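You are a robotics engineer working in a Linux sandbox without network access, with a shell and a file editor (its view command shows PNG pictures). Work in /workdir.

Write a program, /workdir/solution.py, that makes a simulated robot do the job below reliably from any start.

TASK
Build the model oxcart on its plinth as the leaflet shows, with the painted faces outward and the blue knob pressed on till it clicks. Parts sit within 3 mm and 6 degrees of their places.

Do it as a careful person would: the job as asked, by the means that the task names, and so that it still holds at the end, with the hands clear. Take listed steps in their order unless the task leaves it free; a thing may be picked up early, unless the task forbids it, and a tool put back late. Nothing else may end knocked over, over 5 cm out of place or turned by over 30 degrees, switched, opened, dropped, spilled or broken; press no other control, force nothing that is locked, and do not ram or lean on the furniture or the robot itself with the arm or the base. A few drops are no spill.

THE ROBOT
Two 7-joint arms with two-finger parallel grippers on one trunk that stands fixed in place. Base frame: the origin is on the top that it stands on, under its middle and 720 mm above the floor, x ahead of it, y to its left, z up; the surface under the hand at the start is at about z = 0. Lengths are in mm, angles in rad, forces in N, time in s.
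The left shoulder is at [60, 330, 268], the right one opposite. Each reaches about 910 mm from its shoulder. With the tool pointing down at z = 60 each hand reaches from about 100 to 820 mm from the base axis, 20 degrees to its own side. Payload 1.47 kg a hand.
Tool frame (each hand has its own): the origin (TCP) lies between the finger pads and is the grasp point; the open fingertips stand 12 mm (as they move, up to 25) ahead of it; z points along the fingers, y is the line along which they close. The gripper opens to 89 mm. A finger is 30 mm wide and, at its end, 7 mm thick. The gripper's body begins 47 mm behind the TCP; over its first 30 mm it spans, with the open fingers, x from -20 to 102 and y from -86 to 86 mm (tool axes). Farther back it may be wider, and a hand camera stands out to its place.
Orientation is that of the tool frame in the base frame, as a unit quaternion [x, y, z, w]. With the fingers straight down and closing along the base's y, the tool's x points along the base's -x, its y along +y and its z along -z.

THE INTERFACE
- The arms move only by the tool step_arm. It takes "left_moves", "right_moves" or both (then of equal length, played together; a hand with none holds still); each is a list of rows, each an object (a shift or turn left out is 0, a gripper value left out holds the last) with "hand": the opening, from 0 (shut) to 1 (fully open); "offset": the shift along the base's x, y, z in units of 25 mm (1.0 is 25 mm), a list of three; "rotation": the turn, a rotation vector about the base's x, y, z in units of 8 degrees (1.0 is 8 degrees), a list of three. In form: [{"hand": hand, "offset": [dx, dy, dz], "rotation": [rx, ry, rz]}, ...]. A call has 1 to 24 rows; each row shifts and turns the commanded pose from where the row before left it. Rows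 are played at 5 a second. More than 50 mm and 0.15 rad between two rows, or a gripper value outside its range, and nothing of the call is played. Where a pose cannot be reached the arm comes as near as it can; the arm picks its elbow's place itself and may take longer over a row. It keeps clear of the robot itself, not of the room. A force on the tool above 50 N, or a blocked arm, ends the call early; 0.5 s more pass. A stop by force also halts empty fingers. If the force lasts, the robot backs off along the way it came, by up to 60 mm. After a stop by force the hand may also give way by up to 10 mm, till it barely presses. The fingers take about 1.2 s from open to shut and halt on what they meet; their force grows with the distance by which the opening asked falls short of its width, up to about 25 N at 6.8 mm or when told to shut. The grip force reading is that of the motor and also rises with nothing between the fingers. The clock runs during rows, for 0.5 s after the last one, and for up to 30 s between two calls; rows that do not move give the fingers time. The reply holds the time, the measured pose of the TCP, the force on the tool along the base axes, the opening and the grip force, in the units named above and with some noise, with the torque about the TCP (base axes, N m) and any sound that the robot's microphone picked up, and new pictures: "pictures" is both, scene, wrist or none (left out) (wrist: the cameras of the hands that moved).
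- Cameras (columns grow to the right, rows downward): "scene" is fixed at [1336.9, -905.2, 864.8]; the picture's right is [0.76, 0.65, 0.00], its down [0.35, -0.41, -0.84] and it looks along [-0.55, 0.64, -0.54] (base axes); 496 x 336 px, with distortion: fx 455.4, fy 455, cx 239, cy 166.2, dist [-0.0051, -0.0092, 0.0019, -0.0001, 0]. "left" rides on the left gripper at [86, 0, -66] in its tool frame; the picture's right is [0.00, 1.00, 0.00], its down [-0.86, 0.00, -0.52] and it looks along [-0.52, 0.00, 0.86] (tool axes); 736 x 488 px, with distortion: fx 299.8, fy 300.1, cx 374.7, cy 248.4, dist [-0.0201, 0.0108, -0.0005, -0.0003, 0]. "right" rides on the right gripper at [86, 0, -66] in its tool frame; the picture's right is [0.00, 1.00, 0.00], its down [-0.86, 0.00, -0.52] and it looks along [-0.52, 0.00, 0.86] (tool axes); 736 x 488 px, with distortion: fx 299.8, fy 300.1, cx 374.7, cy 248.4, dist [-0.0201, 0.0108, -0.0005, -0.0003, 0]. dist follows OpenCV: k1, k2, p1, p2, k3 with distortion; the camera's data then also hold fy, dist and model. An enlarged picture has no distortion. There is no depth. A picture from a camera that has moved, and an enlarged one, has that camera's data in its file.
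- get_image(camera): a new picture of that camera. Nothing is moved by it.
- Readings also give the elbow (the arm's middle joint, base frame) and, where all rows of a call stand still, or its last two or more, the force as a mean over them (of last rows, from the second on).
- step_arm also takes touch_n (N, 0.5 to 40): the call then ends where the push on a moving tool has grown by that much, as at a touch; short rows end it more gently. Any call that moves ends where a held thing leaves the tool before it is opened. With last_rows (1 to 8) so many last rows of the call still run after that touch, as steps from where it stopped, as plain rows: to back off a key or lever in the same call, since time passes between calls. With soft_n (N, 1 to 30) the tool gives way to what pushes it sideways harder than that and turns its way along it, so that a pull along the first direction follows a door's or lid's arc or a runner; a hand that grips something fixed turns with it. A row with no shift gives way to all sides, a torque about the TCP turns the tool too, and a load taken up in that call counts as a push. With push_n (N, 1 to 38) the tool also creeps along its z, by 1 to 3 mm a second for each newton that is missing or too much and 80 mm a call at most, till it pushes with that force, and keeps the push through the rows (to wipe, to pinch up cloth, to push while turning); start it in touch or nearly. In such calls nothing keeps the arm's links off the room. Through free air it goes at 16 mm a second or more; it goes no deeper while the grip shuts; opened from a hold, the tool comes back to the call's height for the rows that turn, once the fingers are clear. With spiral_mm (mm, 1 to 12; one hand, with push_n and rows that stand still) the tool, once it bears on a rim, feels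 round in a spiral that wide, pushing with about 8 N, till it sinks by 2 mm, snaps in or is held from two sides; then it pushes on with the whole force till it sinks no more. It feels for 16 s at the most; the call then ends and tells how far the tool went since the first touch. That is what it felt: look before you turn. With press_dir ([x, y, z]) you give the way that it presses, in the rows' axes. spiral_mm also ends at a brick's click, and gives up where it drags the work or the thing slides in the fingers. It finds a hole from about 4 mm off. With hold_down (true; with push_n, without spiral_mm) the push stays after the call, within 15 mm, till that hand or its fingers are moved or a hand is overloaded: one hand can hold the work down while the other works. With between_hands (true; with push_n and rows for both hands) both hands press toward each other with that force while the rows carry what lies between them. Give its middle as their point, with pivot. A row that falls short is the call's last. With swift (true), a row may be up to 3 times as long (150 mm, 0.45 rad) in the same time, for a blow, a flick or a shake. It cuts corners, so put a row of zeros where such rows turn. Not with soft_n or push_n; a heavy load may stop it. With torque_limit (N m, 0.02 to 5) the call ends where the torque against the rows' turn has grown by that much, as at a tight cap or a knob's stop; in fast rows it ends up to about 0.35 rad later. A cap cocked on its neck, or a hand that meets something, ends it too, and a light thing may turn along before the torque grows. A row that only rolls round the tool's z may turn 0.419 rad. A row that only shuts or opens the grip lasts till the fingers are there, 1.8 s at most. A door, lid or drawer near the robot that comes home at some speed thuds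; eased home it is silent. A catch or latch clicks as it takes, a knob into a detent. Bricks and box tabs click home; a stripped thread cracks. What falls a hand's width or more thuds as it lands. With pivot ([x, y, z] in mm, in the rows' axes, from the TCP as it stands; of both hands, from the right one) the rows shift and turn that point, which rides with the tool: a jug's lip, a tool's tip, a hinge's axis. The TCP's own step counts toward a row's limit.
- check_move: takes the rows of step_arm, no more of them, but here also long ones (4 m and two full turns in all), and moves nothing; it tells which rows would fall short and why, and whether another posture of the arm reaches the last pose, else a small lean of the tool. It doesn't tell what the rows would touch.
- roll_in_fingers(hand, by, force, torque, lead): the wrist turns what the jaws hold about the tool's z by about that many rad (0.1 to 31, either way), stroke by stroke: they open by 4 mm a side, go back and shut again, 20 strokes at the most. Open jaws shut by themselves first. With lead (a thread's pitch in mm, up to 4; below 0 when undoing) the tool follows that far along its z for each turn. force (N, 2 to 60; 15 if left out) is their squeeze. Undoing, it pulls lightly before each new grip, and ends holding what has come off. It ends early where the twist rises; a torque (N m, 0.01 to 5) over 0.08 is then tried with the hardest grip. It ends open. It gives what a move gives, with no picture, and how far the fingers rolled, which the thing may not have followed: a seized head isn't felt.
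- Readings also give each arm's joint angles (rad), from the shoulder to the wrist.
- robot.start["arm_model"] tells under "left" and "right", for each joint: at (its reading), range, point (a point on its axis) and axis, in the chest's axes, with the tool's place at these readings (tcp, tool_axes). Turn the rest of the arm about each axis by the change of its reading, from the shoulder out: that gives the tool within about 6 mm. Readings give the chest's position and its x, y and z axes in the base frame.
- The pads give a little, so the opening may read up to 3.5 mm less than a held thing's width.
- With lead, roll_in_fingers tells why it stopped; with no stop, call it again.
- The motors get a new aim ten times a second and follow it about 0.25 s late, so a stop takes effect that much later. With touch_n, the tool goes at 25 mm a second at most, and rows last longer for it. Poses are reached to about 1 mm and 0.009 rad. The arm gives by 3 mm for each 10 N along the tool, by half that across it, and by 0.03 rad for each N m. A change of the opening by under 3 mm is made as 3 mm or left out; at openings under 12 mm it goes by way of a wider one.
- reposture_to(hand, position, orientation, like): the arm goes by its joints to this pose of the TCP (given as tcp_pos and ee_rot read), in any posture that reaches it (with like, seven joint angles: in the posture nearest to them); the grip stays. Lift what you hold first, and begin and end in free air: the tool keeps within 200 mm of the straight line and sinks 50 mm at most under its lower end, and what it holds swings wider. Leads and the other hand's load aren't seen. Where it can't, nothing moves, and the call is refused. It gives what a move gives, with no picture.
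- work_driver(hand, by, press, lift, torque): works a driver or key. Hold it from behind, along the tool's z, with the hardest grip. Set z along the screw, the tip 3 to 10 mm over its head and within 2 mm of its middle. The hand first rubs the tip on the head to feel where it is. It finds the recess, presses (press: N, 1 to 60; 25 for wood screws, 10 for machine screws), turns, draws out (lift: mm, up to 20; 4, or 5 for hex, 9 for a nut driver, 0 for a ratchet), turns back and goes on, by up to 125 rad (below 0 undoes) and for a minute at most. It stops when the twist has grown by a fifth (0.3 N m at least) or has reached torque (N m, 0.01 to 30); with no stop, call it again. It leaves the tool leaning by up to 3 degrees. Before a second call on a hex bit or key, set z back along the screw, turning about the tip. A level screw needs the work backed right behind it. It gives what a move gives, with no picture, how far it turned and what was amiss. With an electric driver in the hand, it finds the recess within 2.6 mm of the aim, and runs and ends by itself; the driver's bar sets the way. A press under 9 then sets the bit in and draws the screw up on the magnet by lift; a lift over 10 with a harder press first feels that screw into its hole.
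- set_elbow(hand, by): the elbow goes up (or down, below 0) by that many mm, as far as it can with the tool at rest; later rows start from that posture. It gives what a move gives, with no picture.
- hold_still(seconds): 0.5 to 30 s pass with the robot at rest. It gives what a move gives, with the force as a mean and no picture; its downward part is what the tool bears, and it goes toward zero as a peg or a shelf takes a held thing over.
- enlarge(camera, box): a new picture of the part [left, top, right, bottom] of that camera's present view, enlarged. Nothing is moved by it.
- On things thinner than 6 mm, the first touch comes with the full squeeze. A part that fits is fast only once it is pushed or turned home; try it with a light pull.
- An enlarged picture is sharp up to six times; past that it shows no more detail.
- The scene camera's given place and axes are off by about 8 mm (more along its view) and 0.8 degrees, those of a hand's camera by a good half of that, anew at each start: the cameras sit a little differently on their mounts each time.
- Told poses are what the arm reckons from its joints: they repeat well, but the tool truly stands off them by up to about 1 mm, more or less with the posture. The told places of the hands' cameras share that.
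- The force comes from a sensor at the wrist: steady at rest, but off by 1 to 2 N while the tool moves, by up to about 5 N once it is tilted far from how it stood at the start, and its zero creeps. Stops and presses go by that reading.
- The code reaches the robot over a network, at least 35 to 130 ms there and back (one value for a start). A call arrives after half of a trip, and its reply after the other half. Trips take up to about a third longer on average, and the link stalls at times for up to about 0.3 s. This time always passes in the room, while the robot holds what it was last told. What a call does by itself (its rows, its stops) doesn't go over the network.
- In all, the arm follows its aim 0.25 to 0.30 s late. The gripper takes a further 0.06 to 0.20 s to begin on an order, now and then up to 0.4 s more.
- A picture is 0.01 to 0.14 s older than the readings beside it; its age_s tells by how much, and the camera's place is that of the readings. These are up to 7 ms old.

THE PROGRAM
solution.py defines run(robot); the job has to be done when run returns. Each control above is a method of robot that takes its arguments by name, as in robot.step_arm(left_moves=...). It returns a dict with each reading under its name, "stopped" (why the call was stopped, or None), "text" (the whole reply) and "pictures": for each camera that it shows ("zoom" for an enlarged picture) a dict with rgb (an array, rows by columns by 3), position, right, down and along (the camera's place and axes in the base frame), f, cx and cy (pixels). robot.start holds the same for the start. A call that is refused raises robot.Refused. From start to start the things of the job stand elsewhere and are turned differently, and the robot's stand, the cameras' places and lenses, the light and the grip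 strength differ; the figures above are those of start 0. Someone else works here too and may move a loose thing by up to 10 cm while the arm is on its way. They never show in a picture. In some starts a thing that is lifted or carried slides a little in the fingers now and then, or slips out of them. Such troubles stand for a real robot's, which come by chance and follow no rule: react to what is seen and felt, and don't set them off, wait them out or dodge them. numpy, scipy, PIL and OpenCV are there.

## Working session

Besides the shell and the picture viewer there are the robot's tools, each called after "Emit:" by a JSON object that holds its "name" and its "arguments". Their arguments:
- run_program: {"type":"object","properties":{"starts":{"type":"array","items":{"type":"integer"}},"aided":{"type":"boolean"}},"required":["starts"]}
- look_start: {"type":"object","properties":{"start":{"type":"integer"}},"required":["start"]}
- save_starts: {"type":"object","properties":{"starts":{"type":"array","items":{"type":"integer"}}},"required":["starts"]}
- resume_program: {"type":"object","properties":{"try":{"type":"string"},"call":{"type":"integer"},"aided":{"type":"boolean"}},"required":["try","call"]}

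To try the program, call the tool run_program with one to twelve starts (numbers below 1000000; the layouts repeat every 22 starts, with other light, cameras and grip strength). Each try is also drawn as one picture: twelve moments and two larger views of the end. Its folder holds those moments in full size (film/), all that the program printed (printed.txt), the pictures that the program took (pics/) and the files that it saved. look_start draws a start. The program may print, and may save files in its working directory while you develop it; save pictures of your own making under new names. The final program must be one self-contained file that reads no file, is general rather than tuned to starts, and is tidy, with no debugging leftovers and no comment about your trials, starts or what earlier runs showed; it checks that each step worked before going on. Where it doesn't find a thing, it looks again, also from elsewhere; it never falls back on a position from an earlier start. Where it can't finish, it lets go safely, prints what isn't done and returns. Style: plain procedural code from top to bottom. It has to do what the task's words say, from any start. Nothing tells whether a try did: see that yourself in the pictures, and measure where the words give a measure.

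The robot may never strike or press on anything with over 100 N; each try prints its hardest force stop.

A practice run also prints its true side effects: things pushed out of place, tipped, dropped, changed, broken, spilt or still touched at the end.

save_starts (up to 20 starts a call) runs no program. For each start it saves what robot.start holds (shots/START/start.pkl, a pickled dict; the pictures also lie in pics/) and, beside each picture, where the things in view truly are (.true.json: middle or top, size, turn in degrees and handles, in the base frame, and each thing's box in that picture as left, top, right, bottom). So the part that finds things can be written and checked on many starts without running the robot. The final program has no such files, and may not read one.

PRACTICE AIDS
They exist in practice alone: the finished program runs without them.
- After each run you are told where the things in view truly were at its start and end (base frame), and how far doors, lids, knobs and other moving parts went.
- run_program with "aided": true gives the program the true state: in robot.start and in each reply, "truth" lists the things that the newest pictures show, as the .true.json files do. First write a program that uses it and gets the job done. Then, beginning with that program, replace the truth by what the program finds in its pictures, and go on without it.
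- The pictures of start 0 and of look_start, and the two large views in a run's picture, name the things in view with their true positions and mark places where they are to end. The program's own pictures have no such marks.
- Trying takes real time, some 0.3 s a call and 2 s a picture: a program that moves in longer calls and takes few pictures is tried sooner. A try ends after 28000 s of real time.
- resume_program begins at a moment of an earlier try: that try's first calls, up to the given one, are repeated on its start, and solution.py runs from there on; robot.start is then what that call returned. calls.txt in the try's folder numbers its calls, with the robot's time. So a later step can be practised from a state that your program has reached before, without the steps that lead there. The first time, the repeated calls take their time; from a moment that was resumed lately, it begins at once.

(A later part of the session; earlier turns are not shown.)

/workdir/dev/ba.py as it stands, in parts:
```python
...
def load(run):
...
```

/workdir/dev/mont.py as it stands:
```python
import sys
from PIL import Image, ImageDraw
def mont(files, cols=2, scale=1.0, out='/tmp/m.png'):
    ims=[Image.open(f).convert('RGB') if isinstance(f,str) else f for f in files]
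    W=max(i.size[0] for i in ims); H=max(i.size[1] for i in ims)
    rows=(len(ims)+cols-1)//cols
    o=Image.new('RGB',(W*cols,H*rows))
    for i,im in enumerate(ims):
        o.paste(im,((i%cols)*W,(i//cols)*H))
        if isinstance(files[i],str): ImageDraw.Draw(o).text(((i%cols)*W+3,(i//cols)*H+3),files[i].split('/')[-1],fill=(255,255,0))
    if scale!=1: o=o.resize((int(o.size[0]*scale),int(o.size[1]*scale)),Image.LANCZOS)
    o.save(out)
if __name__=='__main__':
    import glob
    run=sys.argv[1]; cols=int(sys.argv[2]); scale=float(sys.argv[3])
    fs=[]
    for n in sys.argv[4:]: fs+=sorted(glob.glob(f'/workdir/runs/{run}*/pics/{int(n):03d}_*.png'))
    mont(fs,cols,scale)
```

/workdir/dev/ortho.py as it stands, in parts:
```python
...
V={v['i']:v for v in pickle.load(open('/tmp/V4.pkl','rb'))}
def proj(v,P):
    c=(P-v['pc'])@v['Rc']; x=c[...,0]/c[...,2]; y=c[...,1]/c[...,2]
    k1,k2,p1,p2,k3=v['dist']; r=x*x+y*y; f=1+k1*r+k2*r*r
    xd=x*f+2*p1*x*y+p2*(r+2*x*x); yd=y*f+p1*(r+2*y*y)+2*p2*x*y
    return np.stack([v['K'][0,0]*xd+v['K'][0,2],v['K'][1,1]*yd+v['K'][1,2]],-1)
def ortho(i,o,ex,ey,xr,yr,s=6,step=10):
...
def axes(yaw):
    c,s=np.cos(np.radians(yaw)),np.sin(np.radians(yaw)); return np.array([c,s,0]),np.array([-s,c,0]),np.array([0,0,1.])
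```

View /tmp/m.png

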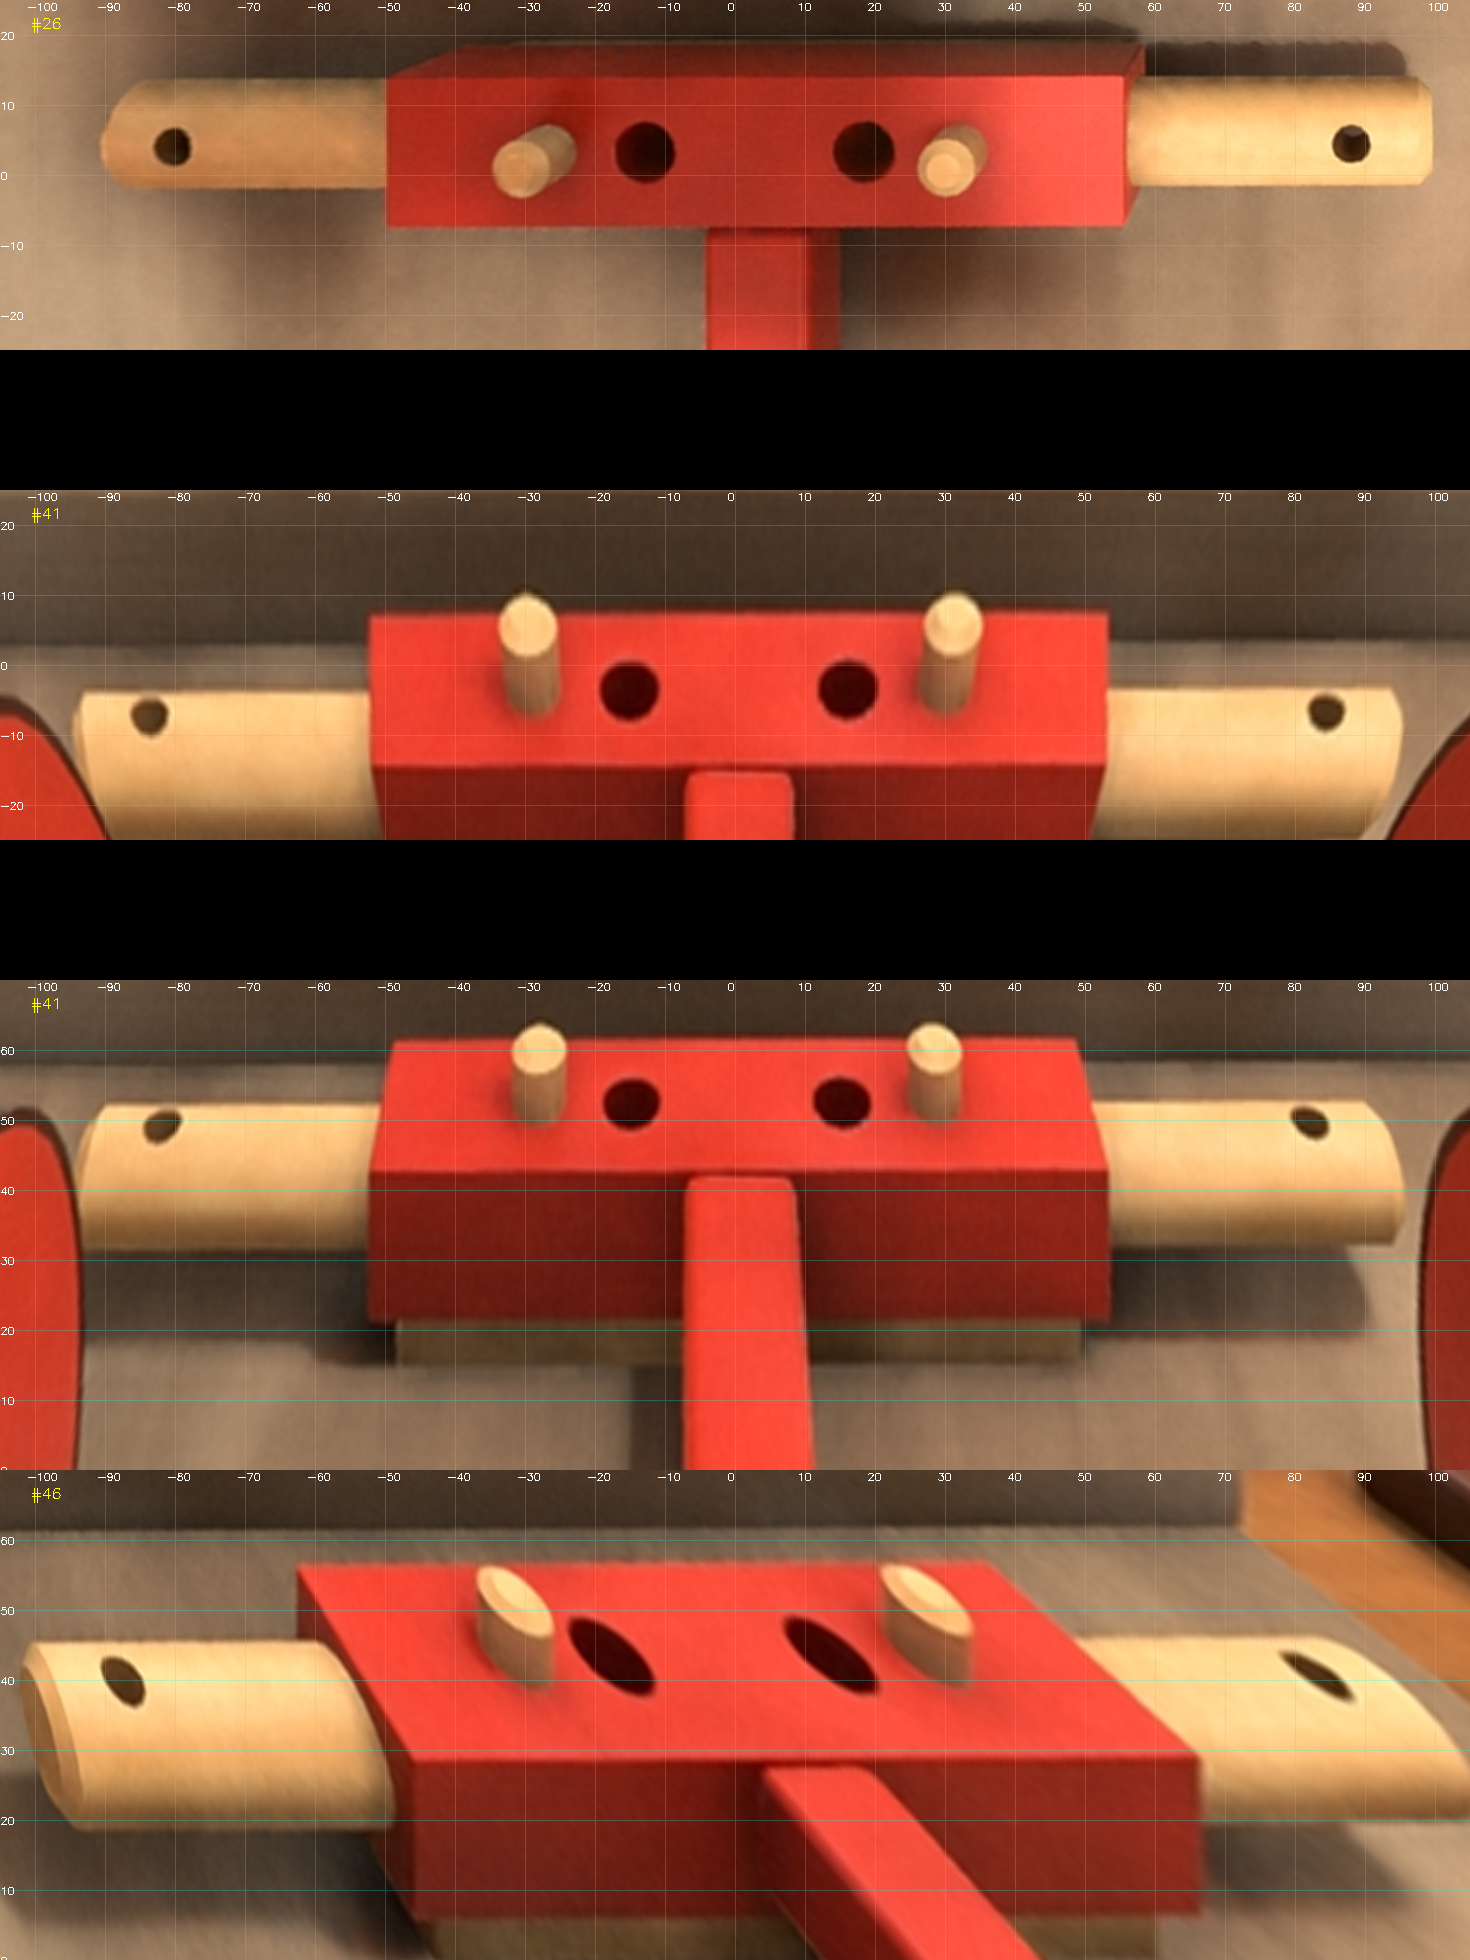

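```bash
cd /workdir/dev; python3 - <<'EOF'
from ortho import *
ex,ey,ez=axes(0)
ims=[ortho(67,[450,262,0],ex,ez,(-85,85),(0,100),4.3), ortho(91,[450,319,0],-ex,ez,(-85,85),(0,100),4.3),
 ortho(61,[450,290,78],ex,ey,(-85,85),(-50,50),4.3),ortho(79,[450,290,78],ex,ey,(-85,85),(-50,50),4.3),
 ortho(60,[447,161,26],ex,ey,(-95,80),(-60,60),4.2), ortho(90,[447,161,26],ex,ey,(-95,80),(-60,60),4.2),
 ortho(92,[464,366,0],-ex,ez,(-95,80),(0,80),4.2),ortho(81,[656,186,0],ey,ez,(-80,80),(0,80),4.5)]
mont(ims,2,1)
EOF
```

```text
(no output)
```

View /tmp/m.png

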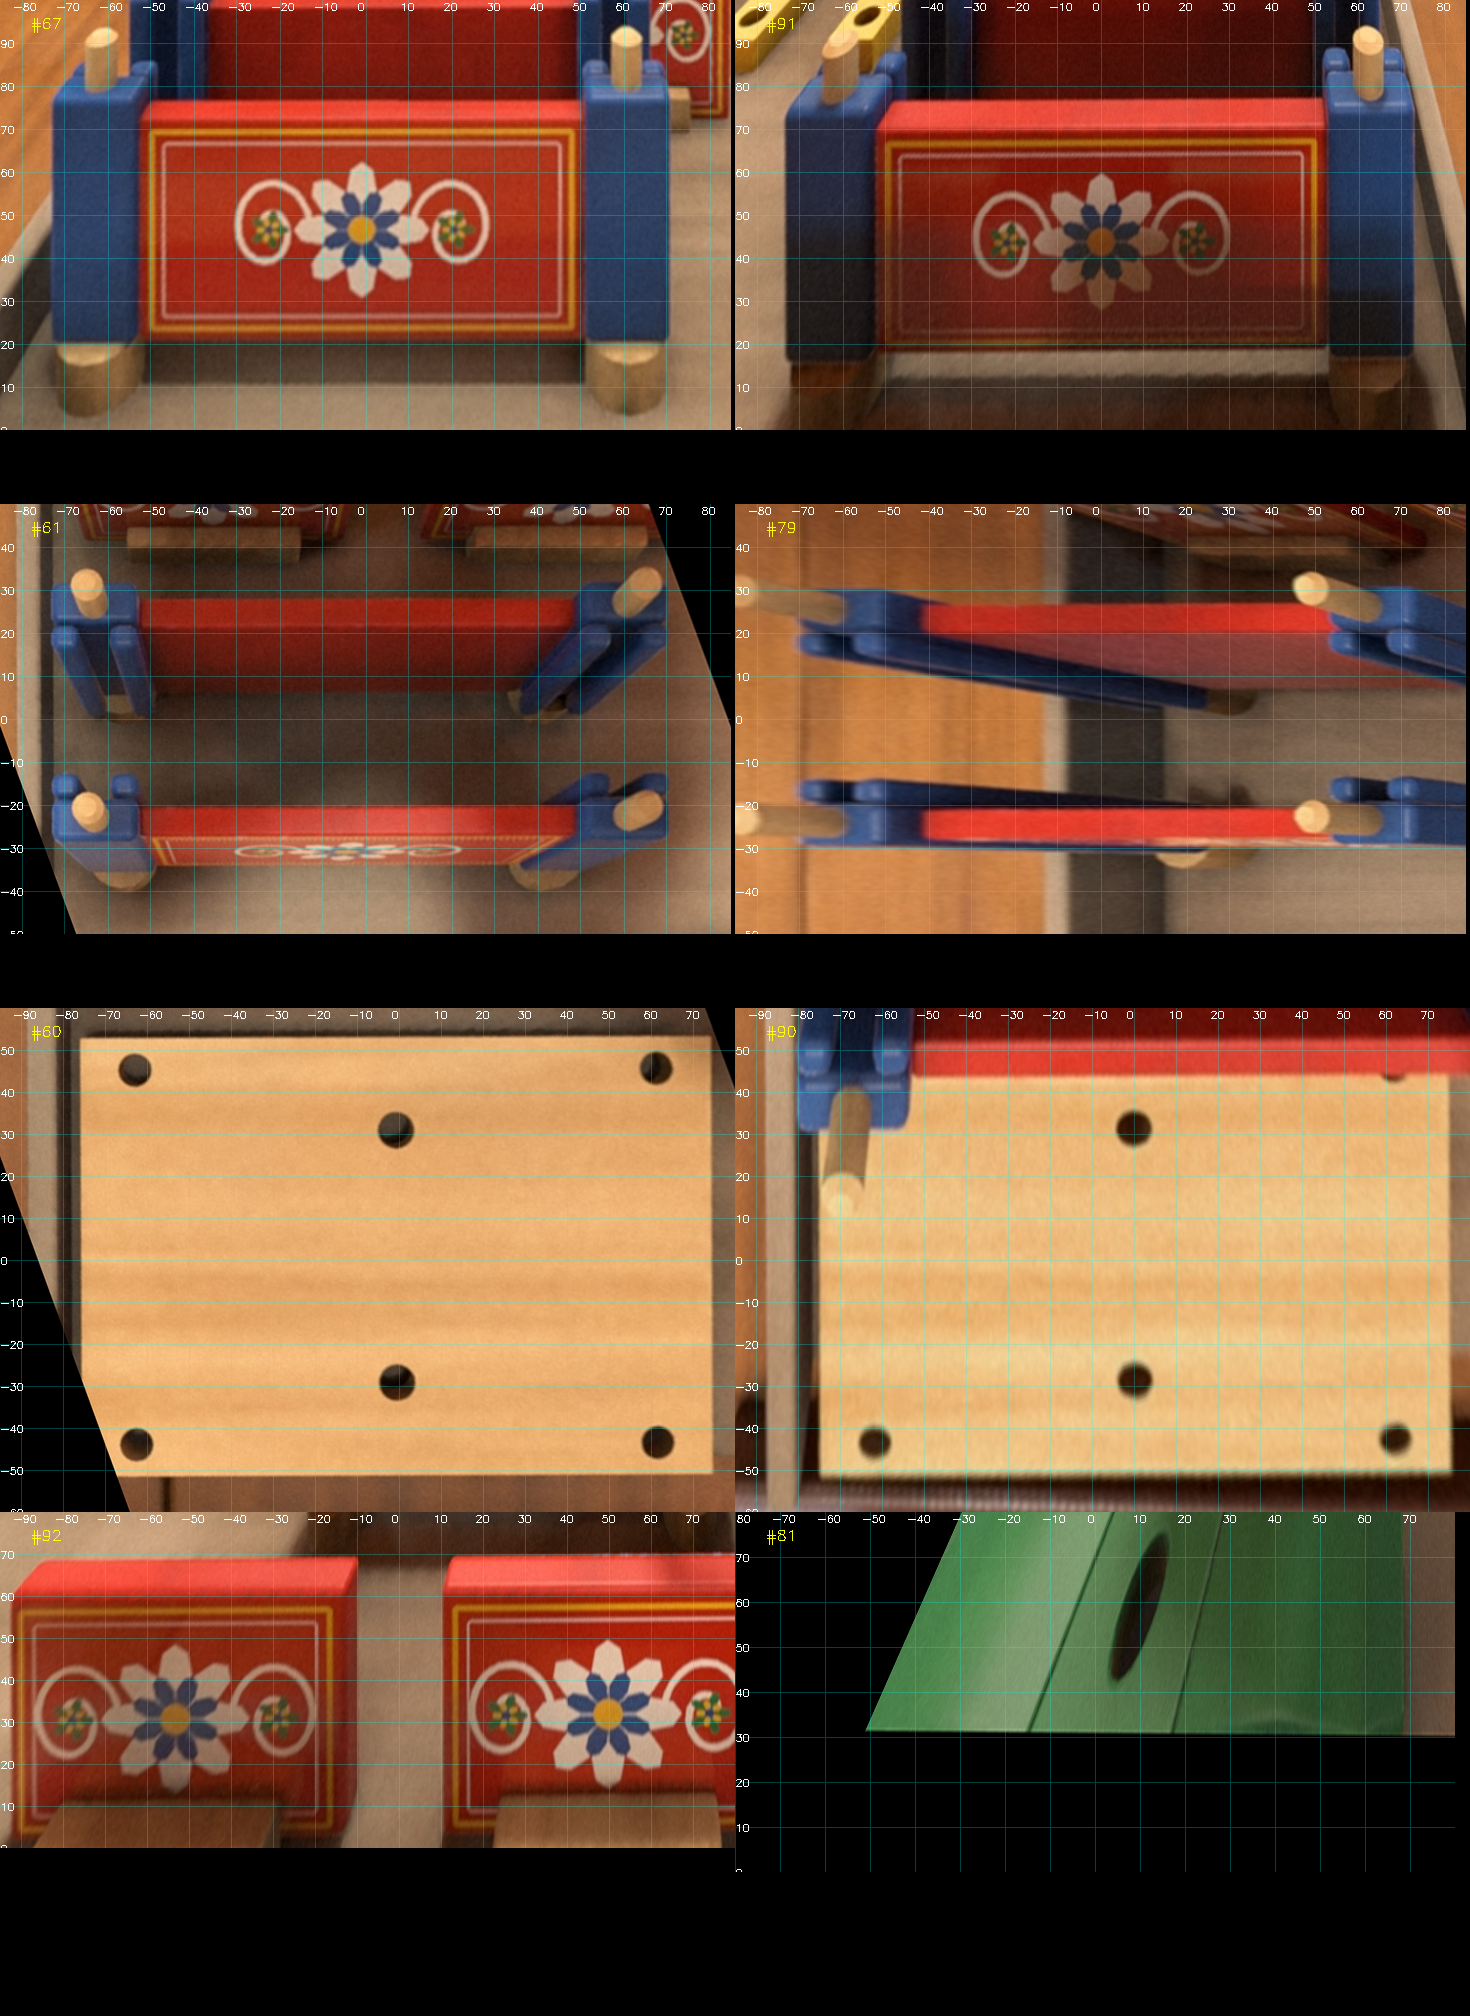

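```bash
cd /workdir/dev; python3 - <<'EOF'
from ortho import *
import numpy as np
for i,v in V.items():
    if not v['zoom'] or i>95: continue
    j=max(k for k in V if k<i and not V[k]['zoom']); w=V[j]
    # warp full to zoom
    H,W=v['rgb'].shape[:2]; u,vv=np.meshgrid(np.arange(W),np.arange(H))
    n=np.stack([(u-v['K'][0,2])/v['K'][0,0],(vv-v['K'][1,2])/v['K'][1,1],np.ones_like(u)],-1)
    w2=dict(w,pc=np.zeros(3),Rc=w['R'])
    uv=proj(w2,n@v['R'].T).astype(np.float32)
    a=cv2.remap(w['rgb'],uv[...,0],uv[...,1],cv2.INTER_CUBIC)
    k=v['K'][0,0]/w['K'][0,0]
    A=cv2.GaussianBlur(cv2.cvtColor(a,cv2.COLOR_RGB2GRAY).astype(np.float32),(0,0),1); B=cv2.GaussianBlur(cv2.cvtColor(v['rgb'],cv2.COLOR_RGB2GRAY).astype(np.float32),(0,0),k*0.8)
    M=np.eye(2,3,dtype=np.float32)
    try: cc,M=cv2.findTransformECC(B,A,M,cv2.MOTION_TRANSLATION,(3,50,1e-6),None,1)
    except Exception as e: print(i,'fail'); continue
    print(i,j,'k %.1f'%k,(M[:,2]/k).round(2),'cc %.3f'%cc,(v['p']-w['p']).round(1))
EOF
```

```text
2 1 k 4.0 [-0.3  -0.03] cc 0.993 [0.  0.  0.3]
3 1 k 4.0 [-0.43  0.08] cc 0.994 [ 0.1 -0.1  0.3]
5 4 k 4.0 [-0.43  0.04] cc 0.988 [0.  0.  0.1]
6 4 k 4.0 [-0.3  -0.05] cc 0.997 [-0.1  0.   0.2]
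8 7 k 4.0 [-0.42 -0.45] cc 0.996 [-0.1  0.  -0.4]
9 7 k 3.9 [-0.78  0.04] cc 0.976 [-0.1  0.1 -0.4]
11 10 k 4.0 [-0.28 -0.17] cc 0.995 [ 0.1 -0.1 -0.2]
12 10 k 3.9 [-0.17 -0.55] cc 0.989 [ 0.3 -0.1 -0.2]
14 13 k 4.0 [-0.18 -0.  ] cc 0.979 [-0.2  0.2  0. ]
15 13 k 4.0 [0.22 0.17] cc 0.996 [-0.2  0.4 -0.1]
17 16 k 5.0 [-0.26 -0.11] cc 0.986 [ 0.1  0.  -0.1]
18 16 k 5.0 [-0.3  -0.05] cc 0.974 [ 0.1  0.  -0.1]
20 19 k 4.0 [-0.02 -0.18] cc 0.985 [0.1 0.1 0. ]
22 21 k 6.0 [-0.39 -0.36] cc 0.996 [0. 0. 0.]
23 21 k 6.0 [-0.41 -0.3 ] cc 0.995 [0. 0. 0.]
24 21 k 2.0 [-0.19 -0.14] cc 0.996 [0.1 0.  0. ]
26 25 k 2.5 [-0.21 -0.06] cc 0.992 [0. 0. 0.]
27 25 k 3.0 [-0.15 -0.11] cc 0.991 [0.1 0.  0. ]
28 25 k 3.0 [-0.06 -0.12] cc 0.988 [0.1 0.1 0. ]
29 25 k 4.0 [-0.2  -0.21] cc 0.992 [0.2 0.1 0. ]
31 30 k 2.5 [-0.28 -0.07] cc 0.991 [ 0.  -0.1  0. ]
32 30 k 3.0 [-0.33  0.  ] cc 0.991 [-0.1 -0.2  0. ]
33 30 k 3.0 [-0.55  0.13] cc 0.991 [-0.1 -0.3  0. ]
34 30 k 4.0 [-0.66  0.12] cc 0.991 [-0.1 -0.3  0. ]
36 35 k 2.5 [-0.54 -0.15] cc 0.990 [-0.2  0.2  0. ]
37 35 k 3.0 [-0.82 -0.28] cc 0.986 [-0.4  0.5 -0.1]
38 35 k 3.0 [-1.62 -0.29] cc 0.991 [-0.6  0.7 -0.1]
39 35 k 3.9 [-1.48 -0.37] cc 0.970 [-0.6  0.8 -0.1]
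41 40 k 2.5 [-0.28 -0.15] cc 0.993 [0. 0. 0.]
42 40 k 3.0 [-0.32 -0.1 ] cc 0.988 [0. 0. 0.]
43 40 k 3.0 [-0.31 -0.  ] cc 0.987 [0. 0. 0.]
44 40 k 3.9 [-0.25  0.14] cc 0.987 [0. 0. 0.]
46 45 k 2.5 [-0.31 -0.21] cc 0.993 [ 0.   0.  -0.1]
47 45 k 3.0 [-0.3  -0.16] cc 0.988 [ 0.   0.  -0.1]
48 45 k 3.0 [-0.31 -0.12] cc 0.980 [ 0.1  0.1 -0.1]
49 45 k 4.0 [-0.56 -0.17] cc 0.992 [ 0.2  0.1 -0.1]
51 50 k 2.5 [-0.48 -0.02] cc 0.990 [-0.1  0.  -0.1]
52 50 k 3.0 [-0.36 -0.27] cc 0.989 [-0.1 -0.1 -0.1]
53 50 k 3.0 [-0.33 -0.24] cc 0.987 [ 0.  -0.1 -0.1]
54 50 k 4.0 [-0.45 -0.4 ] cc 0.991 [ 0.  -0.1 -0.1]
56 55 k 3.0 [-0.24 -0.22] cc 0.993 [ 0.1 -0.1 -0.1]
58 57 k 3.0 [-0.35  0.08] cc 0.992 [ 0.1 -0.1  0. ]
60 59 k 2.5 [-0.17 -0.17] cc 0.996 [0. 0. 0.]
61 59 k 2.5 [-0.11 -0.06] cc 0.996 [0. 0. 0.]
62 59 k 2.5 [-0.18 -0.06] cc 0.991 [0.1 0.  0. ]
63 59 k 3.0 [-0.3  -0.18] cc 0.993 [0.1 0.  0. ]
64 59 k 3.9 [-0.36 -0.18] cc 0.991 [0.1 0.  0. ]
66 65 k 2.5 [-0.09  0.02] cc 0.994 [0.  0.  0.1]
67 65 k 2.5 [-0.2   0.08] cc 0.993 [0.  0.1 0.1]
68 65 k 2.5 [-0.24  0.03] cc 0.993 [0.  0.1 0.1]
69 65 k 3.0 [-0.23 -0.01] cc 0.994 [0.  0.1 0.1]
70 65 k 4.0 [-0.33 -0.05] cc 0.990 [0.  0.1 0. ]
72 71 k 2.5 [-0.34 -0.01] cc 0.997 [ 0.1 -0.1  0.1]
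73 71 k 2.5 [-0.53 -0.22] cc 0.995 [ 0.2 -0.1 -0.1]
74 71 k 2.5 [-0.55 -0.23] cc 0.994 [ 0.2 -0.1 -0.2]
75 71 k 3.0 [-0.55 -0.53] cc 0.990 [ 0.2 -0.1 -0.2]
76 71 k 4.0 [-0.58 -0.3 ] cc 0.991 [ 0.2 -0.1 -0.2]
78 77 k 2.5 [0.07 0.35] cc 0.995 [ 0.3 -0.3  1.1]
79 77 k 2.5 [-0.17  0.46] cc 0.993 [ 0.3 -0.4  1.1]
80 77 k 2.5 [-0.29  0.48] cc 0.989 [ 0.2 -0.5  1. ]
81 77 k 3.0 [0.59 0.1 ] cc 0.992 [ 0.2 -0.5  0.9]
82 77 k 4.0 [-0.61  0.4 ] cc 0.989 [ 0.2 -0.5  0.9]
84 83 k 2.5 [-0.28 -0.13] cc 0.992 [0.  0.1 0. ]
85 83 k 2.5 [-0.35 -0.1 ] cc 0.992 [0.  0.1 0. ]
86 83 k 2.5 [-0.35 -0.06] cc 0.986 [-0.1  0.1  0. ]
87 83 k 3.0 [-0.37 -0.06] cc 0.990 [-0.1  0.1  0. ]
88 83 k 3.9 [0.46 1.86] cc 0.932 [-0.1  0.2  0. ]
90 89 k 2.5 [-0.18 -0.22] cc 0.994 [0.1 0.  0. ]
91 89 k 2.5 [-0.11 -0.2 ] cc 0.993 [0.2 0.1 0. ]
92 89 k 2.5 [ 0.16 -0.23] cc 0.988 [0.3 0.1 0. ]
93 89 k 3.0 [-0.1  -0.18] cc 0.993 [0.3 0.1 0. ]
94 89 k 3.9 [0.2  0.01] cc 0.977 [0.4 0.  0. ]
```

```bash
cd /workdir/dev; cat > geo.py <<'EOF'
"""dev: parametric part models and joint fit of dimensions"""
import numpy as np, cv2
from scipy.spatial import ConvexHull
from scipy.spatial.transform import Rotation as Rot
def box(x0,x1,y0,y1,z0,z1,paint):
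    return (np.array([[x,y,z] for x in (x0,x1) for y in (y0,y1) for z in (z0,z1)],float),paint)
def lathe(axis,c,prof,paint,n=24):
    a=np.arange(n)*2*np.pi/n
    P=np.concatenate([np.c_[r*np.cos(a),r*np.sin(a),np.full(n,h)] for h,r in prof])
    return (np.roll(P,(axis+1)%3,axis=1)+np.array(c,float),paint)
def hole(axis,c,r): return lathe(axis,c,[(-.06,r),(.06,r)],'hole',20)
def peg(x,y,z0,z1,r,ch,paint='wood'):
    s=np.sign(z1-z0); return lathe(2,(x,y,0),[(z0,r),(z1-s*ch,r),(z1,r-ch)],paint,20)
def prism(poly,x0,x1,paint):
    return (np.array([[x,y,z] for y,z in poly for x in (x0,x1)],float),paint)
def build(solids,gap=2.0):
    out=dict(planes=[],paint=[p for _,p in solids]); I=[];N1=[];N2=[];Tt=[];off=0;sid=[]
    for k,(V,paint) in enumerate(solids):
        H=ConvexHull(V); E=H.equations
        out['planes'].append(E[np.unique(E.round(4),axis=0,return_index=True)[1]])
        for f in range(len(E)):
            for j,g in enumerate(H.neighbors[f]):
                if g>f and E[f,:3]@E[g,:3]<0.99999:
                    a,b=np.delete(H.simplices[f],j); L=np.linalg.norm(V[a]-V[b])
                    if L<0.3: continue
                    n=max(1,int(round(L/gap)))
                    for t in (np.arange(n)+.5)/n: I.append((a+off,b+off)); Tt.append(t); N1.append(E[f,:3]); N2.append(E[g,:3]); sid.append(k)
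        off+=len(V)
    out.update(I=np.array(I),t=np.array(Tt)[:,None],n1=np.array(N1),n2=np.array(N2),sid=np.array(sid))
    V=np.concatenate([v for v,_ in solids]); out['V']=V
    out['P']=pts(out,V); d=V[out['I'][:,1]]-V[out['I'][:,0]]; out['T']=d/np.linalg.norm(d,axis=1)[:,None]
    return out
def pts(m,V): return V[m['I'][:,0]]*(1-m['t'])+V[m['I'][:,1]]*m['t']
def hidden(m,T,P,eye):
    Q=(P-T[:3,3])@T[:3,:3]; e=(eye-T[:3,3])@T[:3,:3]
    d=e-Q; d/=np.linalg.norm(d,axis=1)[:,None]; hid=np.zeros(len(P),bool)
    for pl,paint in zip(m['planes'],m['paint']):
        if paint=='hole': continue
        a=Q@pl[:,:3].T+pl[:,3]+0.12; b=d@pl[:,:3].T
        with np.errstate(divide='ignore',invalid='ignore'): t=-a/b
        lo=np.where(b<0,t,0).max(1); hi=np.where(b>=0,t,1e9).min(1)
        hid|=np.maximum(lo,0.2)<hi
    return hid
def seen(m,T,eye):
    e=(eye-T[:3,3])@T[:3,:3]-m['P']; e/=np.linalg.norm(e,axis=1)[:,None]
    a=(e*m['n1']).sum(1); b=(e*m['n2']).sum(1)
    sil=(a>0)!=(b>0); crease=(a>0.1)&(b>0.1)&((m['n1']*m['n2']).sum(1)<0.8)
    ish=np.array([p=='hole' for p in m['paint']])[m['sid']]
    return np.flatnonzero(sil|(crease&~ish)),sil
def pose(x,y,z,yaw=0,rv=(0,0,0)):
    T=np.eye(4); T[:3,:3]=Rot.from_euler('z',yaw,degrees=True).as_matrix()@Rot.from_rotvec(rv).as_matrix(); T[:3,3]=x,y,z; return T
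def exp6(d):
    T=np.eye(4); T[:3,:3]=Rot.from_rotvec(np.array(d[3:])/1000).as_matrix(); T[:3,3]=d[:3]; return T
def project(K,C,P):
    c=(P-C[:3,3])@C[:3,:3]; return c[:,:2]/c[:,2:]*[K[0,0],K[1,1]]+K[:2,2],c[:,2]
def search(img,uv,n,k):
    s=np.arange(-k-1,k+1.01,0.5); t=n[:,::-1]*[1,-1]; prof=0
    for o in (-1.5,0,1.5):
        g=(uv+o*t)[:,None]+s[None,:,None]*n[:,None]
        prof=prof+cv2.remap(img,g[...,0].astype(np.float32),g[...,1].astype(np.float32),cv2.INTER_LINEAR)/3
    G=np.linalg.norm(prof[:,2:]-prof[:,:-2],axis=2)/(prof[:,1:-1].mean(2)+40); s=s[1:-1]
    pk=(G[:,1:-1]>=G[:,2:])&(G[:,1:-1]>G[:,:-2])
    sc=np.where(pk,np.minimum(G[:,1:-1],0.15)*np.exp(-.5*(s[1:-1]/(k*.6))**2),0); j=sc.argmax(1)+1; i=np.arange(len(j))
    a,b,c=G[i,j-1],G[i,j],G[i,j+1]
    return s[j]+.5*.5*(a-c)/np.minimum(a-2*b+c,-1e-6), np.where(sc.max(1)>0,np.clip((b-0.02)/0.1,0,1),0)
EOF
cat > parts0.py <<'EOF'
from geo import *
D=dict(
 plinth=dict(L=130,W=100,h=12,bx=-18,bl=11,bw=24,bz=60,py=16,pr=4,pz=73,pc=1.5,qx=100,ql=6,qw=11,qz=62),
 chassis=dict(a=11,b=54,z=11,ar=8,ae=99,ac=1.5,hy=16,hr=4.5,py=30,pr=4,pz=22,pc=1.2,ly=87,lr=2.8,tw=7.5,t0=-5,t1=11,te=188,kx=178,kr=4,kz=36),
 wheel=dict(R=55.5,t=6,ir=13,ih=11,orr=13,oh=13,br=8.6),
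 pin=dict(r=2.5,s=19,c0=2,R=6.5,c1=2.5,H=41,rt=4,rb=4),
 floor=dict(L=75,W=52,h=10,hx=62,hy=44.5,hr=3.8,my=30,mr=4.2),
 side=dict(L=52,t=3,h=52,pe=72,pw=5,ph=57,rd=11,r0=58,r1=66,rh=57,gx=62,gr=3.5,gz=70,gc=1.2,bz=-9.5),
 gate=dict(L=39,t=3,h=57),
 bar=dict(L=54,W=8,h=12,hy=44.5,hr=3.8),
 knob=dict(r=9,h=15,H=20,rt=4),
)
def plinth(L,W,h,bx,bl,bw,bz,py,pr,pz,pc,qx,ql,qw,qz):
    return [box(-L,L,-W,W,0,h,'dark'),box(bx-bl,bx+bl,-bw,bw,h,bz,'dark'),box(qx-ql,qx+ql,-qw,qw,h,qz,'dark')]+[peg(bx,s*py,bz,pz,pr,pc) for s in (1,-1)]
def chassis(a,b,z,ar,ae,ac,hy,hr,py,pr,pz,pc,ly,lr,tw,t0,t1,te,kx,kr,kz):
    o=[box(-a,a,-b,b,-z,z,'red'),box(a,te,-tw,tw,t0,t1,'red'),peg(kx,0,t1,kz,kr,pc)]
    for s in (1,-1): o+=[lathe(1,(0,0,0),[(s*b,ar),(s*(ae-ac),ar),(s*ae,ar-ac)],'wood'),hole(2,(0,s*hy,z),hr),peg(0,s*py,z,pz,pr,pc),hole(2,(0,s*ly,ar),lr)]
    return o
def wheel(R,t,ir,ih,orr,oh,br):
    return [lathe(1,(0,0,0),[(-t,R),(t,R)],'black',72),lathe(1,(0,0,0),[(-ih,ir),(-t,ir)],'red'),lathe(1,(0,0,0),[(t,orr),(oh,orr)],'yellow'),hole(1,(0,oh,0),br),hole(1,(0,-ih,0),br)]
def pin(r,s,c0,R,c1,H,rt,rb):
    return [lathe(2,(0,0,0),[(0,r),(s,r)],'brass',16),lathe(2,(0,0,0),[(s,rb),(s+c0,R),(H-c1,R),(H,rt)],'brass')]
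def floor(L,W,h,hx,hy,hr,my,mr):
    return [box(-L,L,-W,W,0,h,'wood')]+[hole(2,(a*hx,b*hy,h),hr) for a in (1,-1) for b in (1,-1)]+[hole(2,(0,b*my,h),mr) for b in (1,-1)]
def side(L,t,h,pe,pw,ph,rd,r0,r1,rh,gx,gr,gz,gc,bz):
    o=[box(-L,L,-t,t,0,h,'red')]
    for s in (1,-1): o+=[box(s*L,s*pe,-pw,pw,0,ph,'blue'),box(s*L,s*r0,-rd,-pw,0,rh,'blue'),box(s*r1,s*pe,-rd,-pw,0,rh,'blue'),peg(s*gx,0,ph,gz,gr,gc)]
    return o
def gate(L,t,h): return [box(-L,L,-t,t,0,h,'red')]
def bar(L,W,h,hy,hr): return [box(-W,W,-L,L,0,h,'yellow')]+[hole(2,(0,b*hy,h),hr) for b in (1,-1)]
def knob(r,h,H,rt): return [lathe(2,(0,0,0),[(0,r),(h,r),(H,rt)],'blue')]
EOF
cat > fitdim.py <<'EOF'
import pickle,sys,os
from geo import *
import parts0
from ba import load
from PIL import Image
from mont import mont
import scipy.sparse as sp
np.set_printoptions(precision=2, suppress=True, linewidth=180)
def getviews():
    V=[v for v in load('004') if v['i']<95 and not 21<=v['i']<=24]
    for v in V:
        K=v['K'].copy(); K[:2,2]-=.5; v['K']=K
        im=cv2.undistort(v['rgb'],K,v['dist']) if not v['zoom'] else v['rgb']
        v['und']=im; v['img']=cv2.GaussianBlur(im.astype(np.float32),(0,0),0.8)
        C=np.eye(4); C[:3,:3]=v['R']; C[:3,3]=v['p']; v['C0']=C
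    g=-1
    for v in V:
        if not v['zoom']: g+=1
        v['g']=g
    return V,g+1
V,NG=getviews()
if os.path.exists('/tmp/st.pkl'): st=pickle.load(open('/tmp/st.pkl','rb'))
else:
  st=dict(D=parts0.D,cal=dict(right=np.array([1.8,-3.5,1.5,4,-7,-12.2]),left=np.array([-2.8,-4.4,0,-2.3,-5,-3])),dv=np.zeros((NG,6)),
   objs=[['plinth',pose(472,-18,0,-2)],['chassis',pose(399.5,-292,27,2)],['wheel',pose(513,-372,63,182)],['wheel',pose(507,-203,63,2)],['pin',pose(664,-118,0)],['pin',pose(678,-12,0)],
   ['floor',pose(447,161,16,0)],['side',pose(450,265,20,180)],['side',pose(450,316,20,0)],['gate',pose(414,363,8)],['gate',pose(514,364,8)],['bar',pose(561,186,8)],['bar',pose(603,186,8)],['knob',pose(488,-525,0)]])
def cam(v,cal=None,dv=None):
    return v['C0']@exp6(st['cal'][v['hand']] if cal is None else cal)@exp6(st['dv'][v['g']] if dv is None else dv)
def models(): return {k:build(getattr(parts0,k)(**d)) for k,d in st['D'].items()}
FING=build([box(-15,15,s*44,s*60,-40,13,'f') for s in (1,-1)]+[box(-20,20,s*44,s*90,-100,-25,'f') for s in (1,-1)])
def samples(v,M):
    C=cam(v); out=[]; H,W=v['img'].shape[:2]
    Tt=np.eye(4); Tt[:3,3],Tt[:3,:3]=v['tool']
    for oi,(name,T) in enumerate(st['objs']):
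        m=M[name]; idx,sil=seen(m,T,C[:3,3]); P=m['P'][idx]@T[:3,:3].T+T[:3,3]
        uv,z=project(v['K'],C,P); ok=(z>30)&(uv>4).all(1)&(uv[:,0]<W-4)&(uv[:,1]<H-4)&(v['K'][0,0]/z>1.2)
        idx,P=idx[ok],P[ok]
        if len(idx)<5: continue
        hid=hidden(FING,Tt,P,C[:3,3])
        for n2,T2 in st['objs']:
            if np.linalg.norm(T2[:3,3]-T[:3,3])<280: hid|=hidden(M[n2],T2,P,C[:3,3])
        idx,P=idx[~hid],P[~hid]
        if len(idx)<5: continue
        uv,z=project(v['K'],C,P); t=project(v['K'],C,P+0.1*m['T'][idx]@T[:3,:3].T)[0]-uv
        t/=np.linalg.norm(t,axis=1)[:,None]+1e-12
        out.append((oi,idx,uv,t[:,::-1]*[1,-1],z))
    return out
def overlay(ids,cols=2,scale=1):
    M=models(); ims=[]
    for i in ids:
        v=[w for w in V if w['i']==i][0]; im=v['und'].copy()
        for oi,idx,uv,n,z in samples(v,M):
            for p in uv: cv2.circle(im,tuple((p*16).round().astype(int)),12,(0,255,255),-1,cv2.LINE_AA,4)
        cv2.putText(im,str(i),(3,15),0,0.5,(255,255,0)); ims.append(Image.fromarray(im))
    mont(ims,cols,scale)
def step(rad,freeD=(),sv=(0.3,0.6),freecal=True,fixz=True):
    M=models(); col={}; n=0
    def alloc(k,m):
        nonlocal n; col[k]=n; n+=m
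    for h in ('left','right'): alloc(h,6)
    for g in range(NG): alloc(('g',g),6)
    for oi in range(len(st['objs'])): alloc(('o',oi),6)
    dP={}
    for name in freeD:
        d=st['D'][name]; alloc(name,len(d)); dP[name]=[]
        for k in d:
            V2=np.concatenate([a for a,_ in getattr(parts0,name)(**dict(d,**{k:d[k]+0.01}))]); dP[name].append((pts(M[name],V2)-M[name]['P'])/0.01)
    A=np.zeros((n,n)); b=np.zeros(n); rs=[]; per={}
    for v in V:
        C=cam(v); f=v['K'][0,0]
        for oi,idx,uv,nn,z in samples(v,M):
            name,T=st['objs'][oi]; m=M[name]; pxmm=f/z.mean(); k=max(2,rad*pxmm)
            s,w=search(v['img'],uv,nn,k)
            Q=m['P'][idx]; P=Q@T[:3,:3].T+T[:3,3]; c=(P-C[:3,3])@C[:3,:3]
            gc=np.c_[nn*f/c[:,2:],-(nn*c[:,:2]).sum(1)*f/c[:,2]**2]; gw=gc@C[:3,:3].T; go=gw@T[:3,:3]
            Jc=-np.c_[gc,np.cross(c,gc)/1000]; Jo=np.c_[gw,np.cross(P-T[:3,3],gw)/1000]
            cols=[np.arange(6)+col[v['hand']],np.arange(6)+col['g',v['g']],np.arange(6)+col['o',oi]]; J=[Jc,Jc,Jo]
            if name in dP: cols.append(np.arange(len(dP[name]))+col[name]); J.append(np.stack([(go*d[idx]).sum(1) for d in dP[name]],1))
            J=np.hstack(J); cols=np.concatenate(cols); w=w/(1+(s/(k*0.25))**2)/4
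            A[np.ix_(cols,cols)]+=J.T@(J*w[:,None]); b[cols]+=J.T@(w*s); per.setdefault(name,[]).append(np.abs(s[w>0.02])/pxmm)
    for g in range(NG):
        i=np.arange(6)+col['g',g]; w=1/np.array([sv[0]]*3+[sv[1]]*3)**2; A[i,i]+=w; b[i]-=w*st['dv'][g]
    for h in ('left','right'):
        i=np.arange(6)+col[h]; A[i,i]+=0.01 if freecal else 1e9
    for oi,(name,T) in enumerate(st['objs']):
        i=np.arange(6)+col['o',oi]; A[i,i]+=np.array([.01,.01,1e6 if fixz and name in('plinth','pin','bar','gate','knob','floor') else .01,*([1e6,1e6] if name not in ('wheel','side','gate','chassis') else [1e-3,1e6 if name=='wheel' else 1e-3]),1e6 if name in('pin','knob') else 1e-4])
    for name in freeD:
        i=np.arange(len(dP[name]))+col[name]; A[i,i]+=1
    x=np.linalg.solve(A,b)
    for h in ('left','right'): st['cal'][h]=st['cal'][h]+x[col[h]:col[h]+6]
    for g in range(NG): st['dv'][g]+=x[col['g',g]:col['g',g]+6]
    for oi,o in enumerate(st['objs']):
        d=x[col['o',oi]:col['o',oi]+6]; T=o[1].copy(); T[:3,3]+=d[:3]; T[:3,:3]=Rot.from_rotvec(d[3:]/1000).as_matrix()@T[:3,:3]; o[1]=T
    for name in freeD:
        for j,k in enumerate(st['D'][name]): st['D'][name][k]+=x[col[name]+j]
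    print(rad,{k:round(float(np.median(np.concatenate(a))),2) for k,a in per.items()},st['cal']['right'],st['cal']['left'])
def report():
    for k,d in st['D'].items(): print(k,{a:round(float(b),2) for a,b in d.items()})
    for n,T in st['objs']: print(n,T[:3,3],Rot.from_matrix(T[:3,:3]).as_euler('ZYX',degrees=True))
    print(st['dv'])
def save(): pickle.dump(st,open('/tmp/st.pkl','wb'))
EOF
rm -f /tmp/st.pkl; python3 -c "
from fitdim import *
overlay([8,12,41,48,58,67,90,20])"
```

```text
(no output)
```

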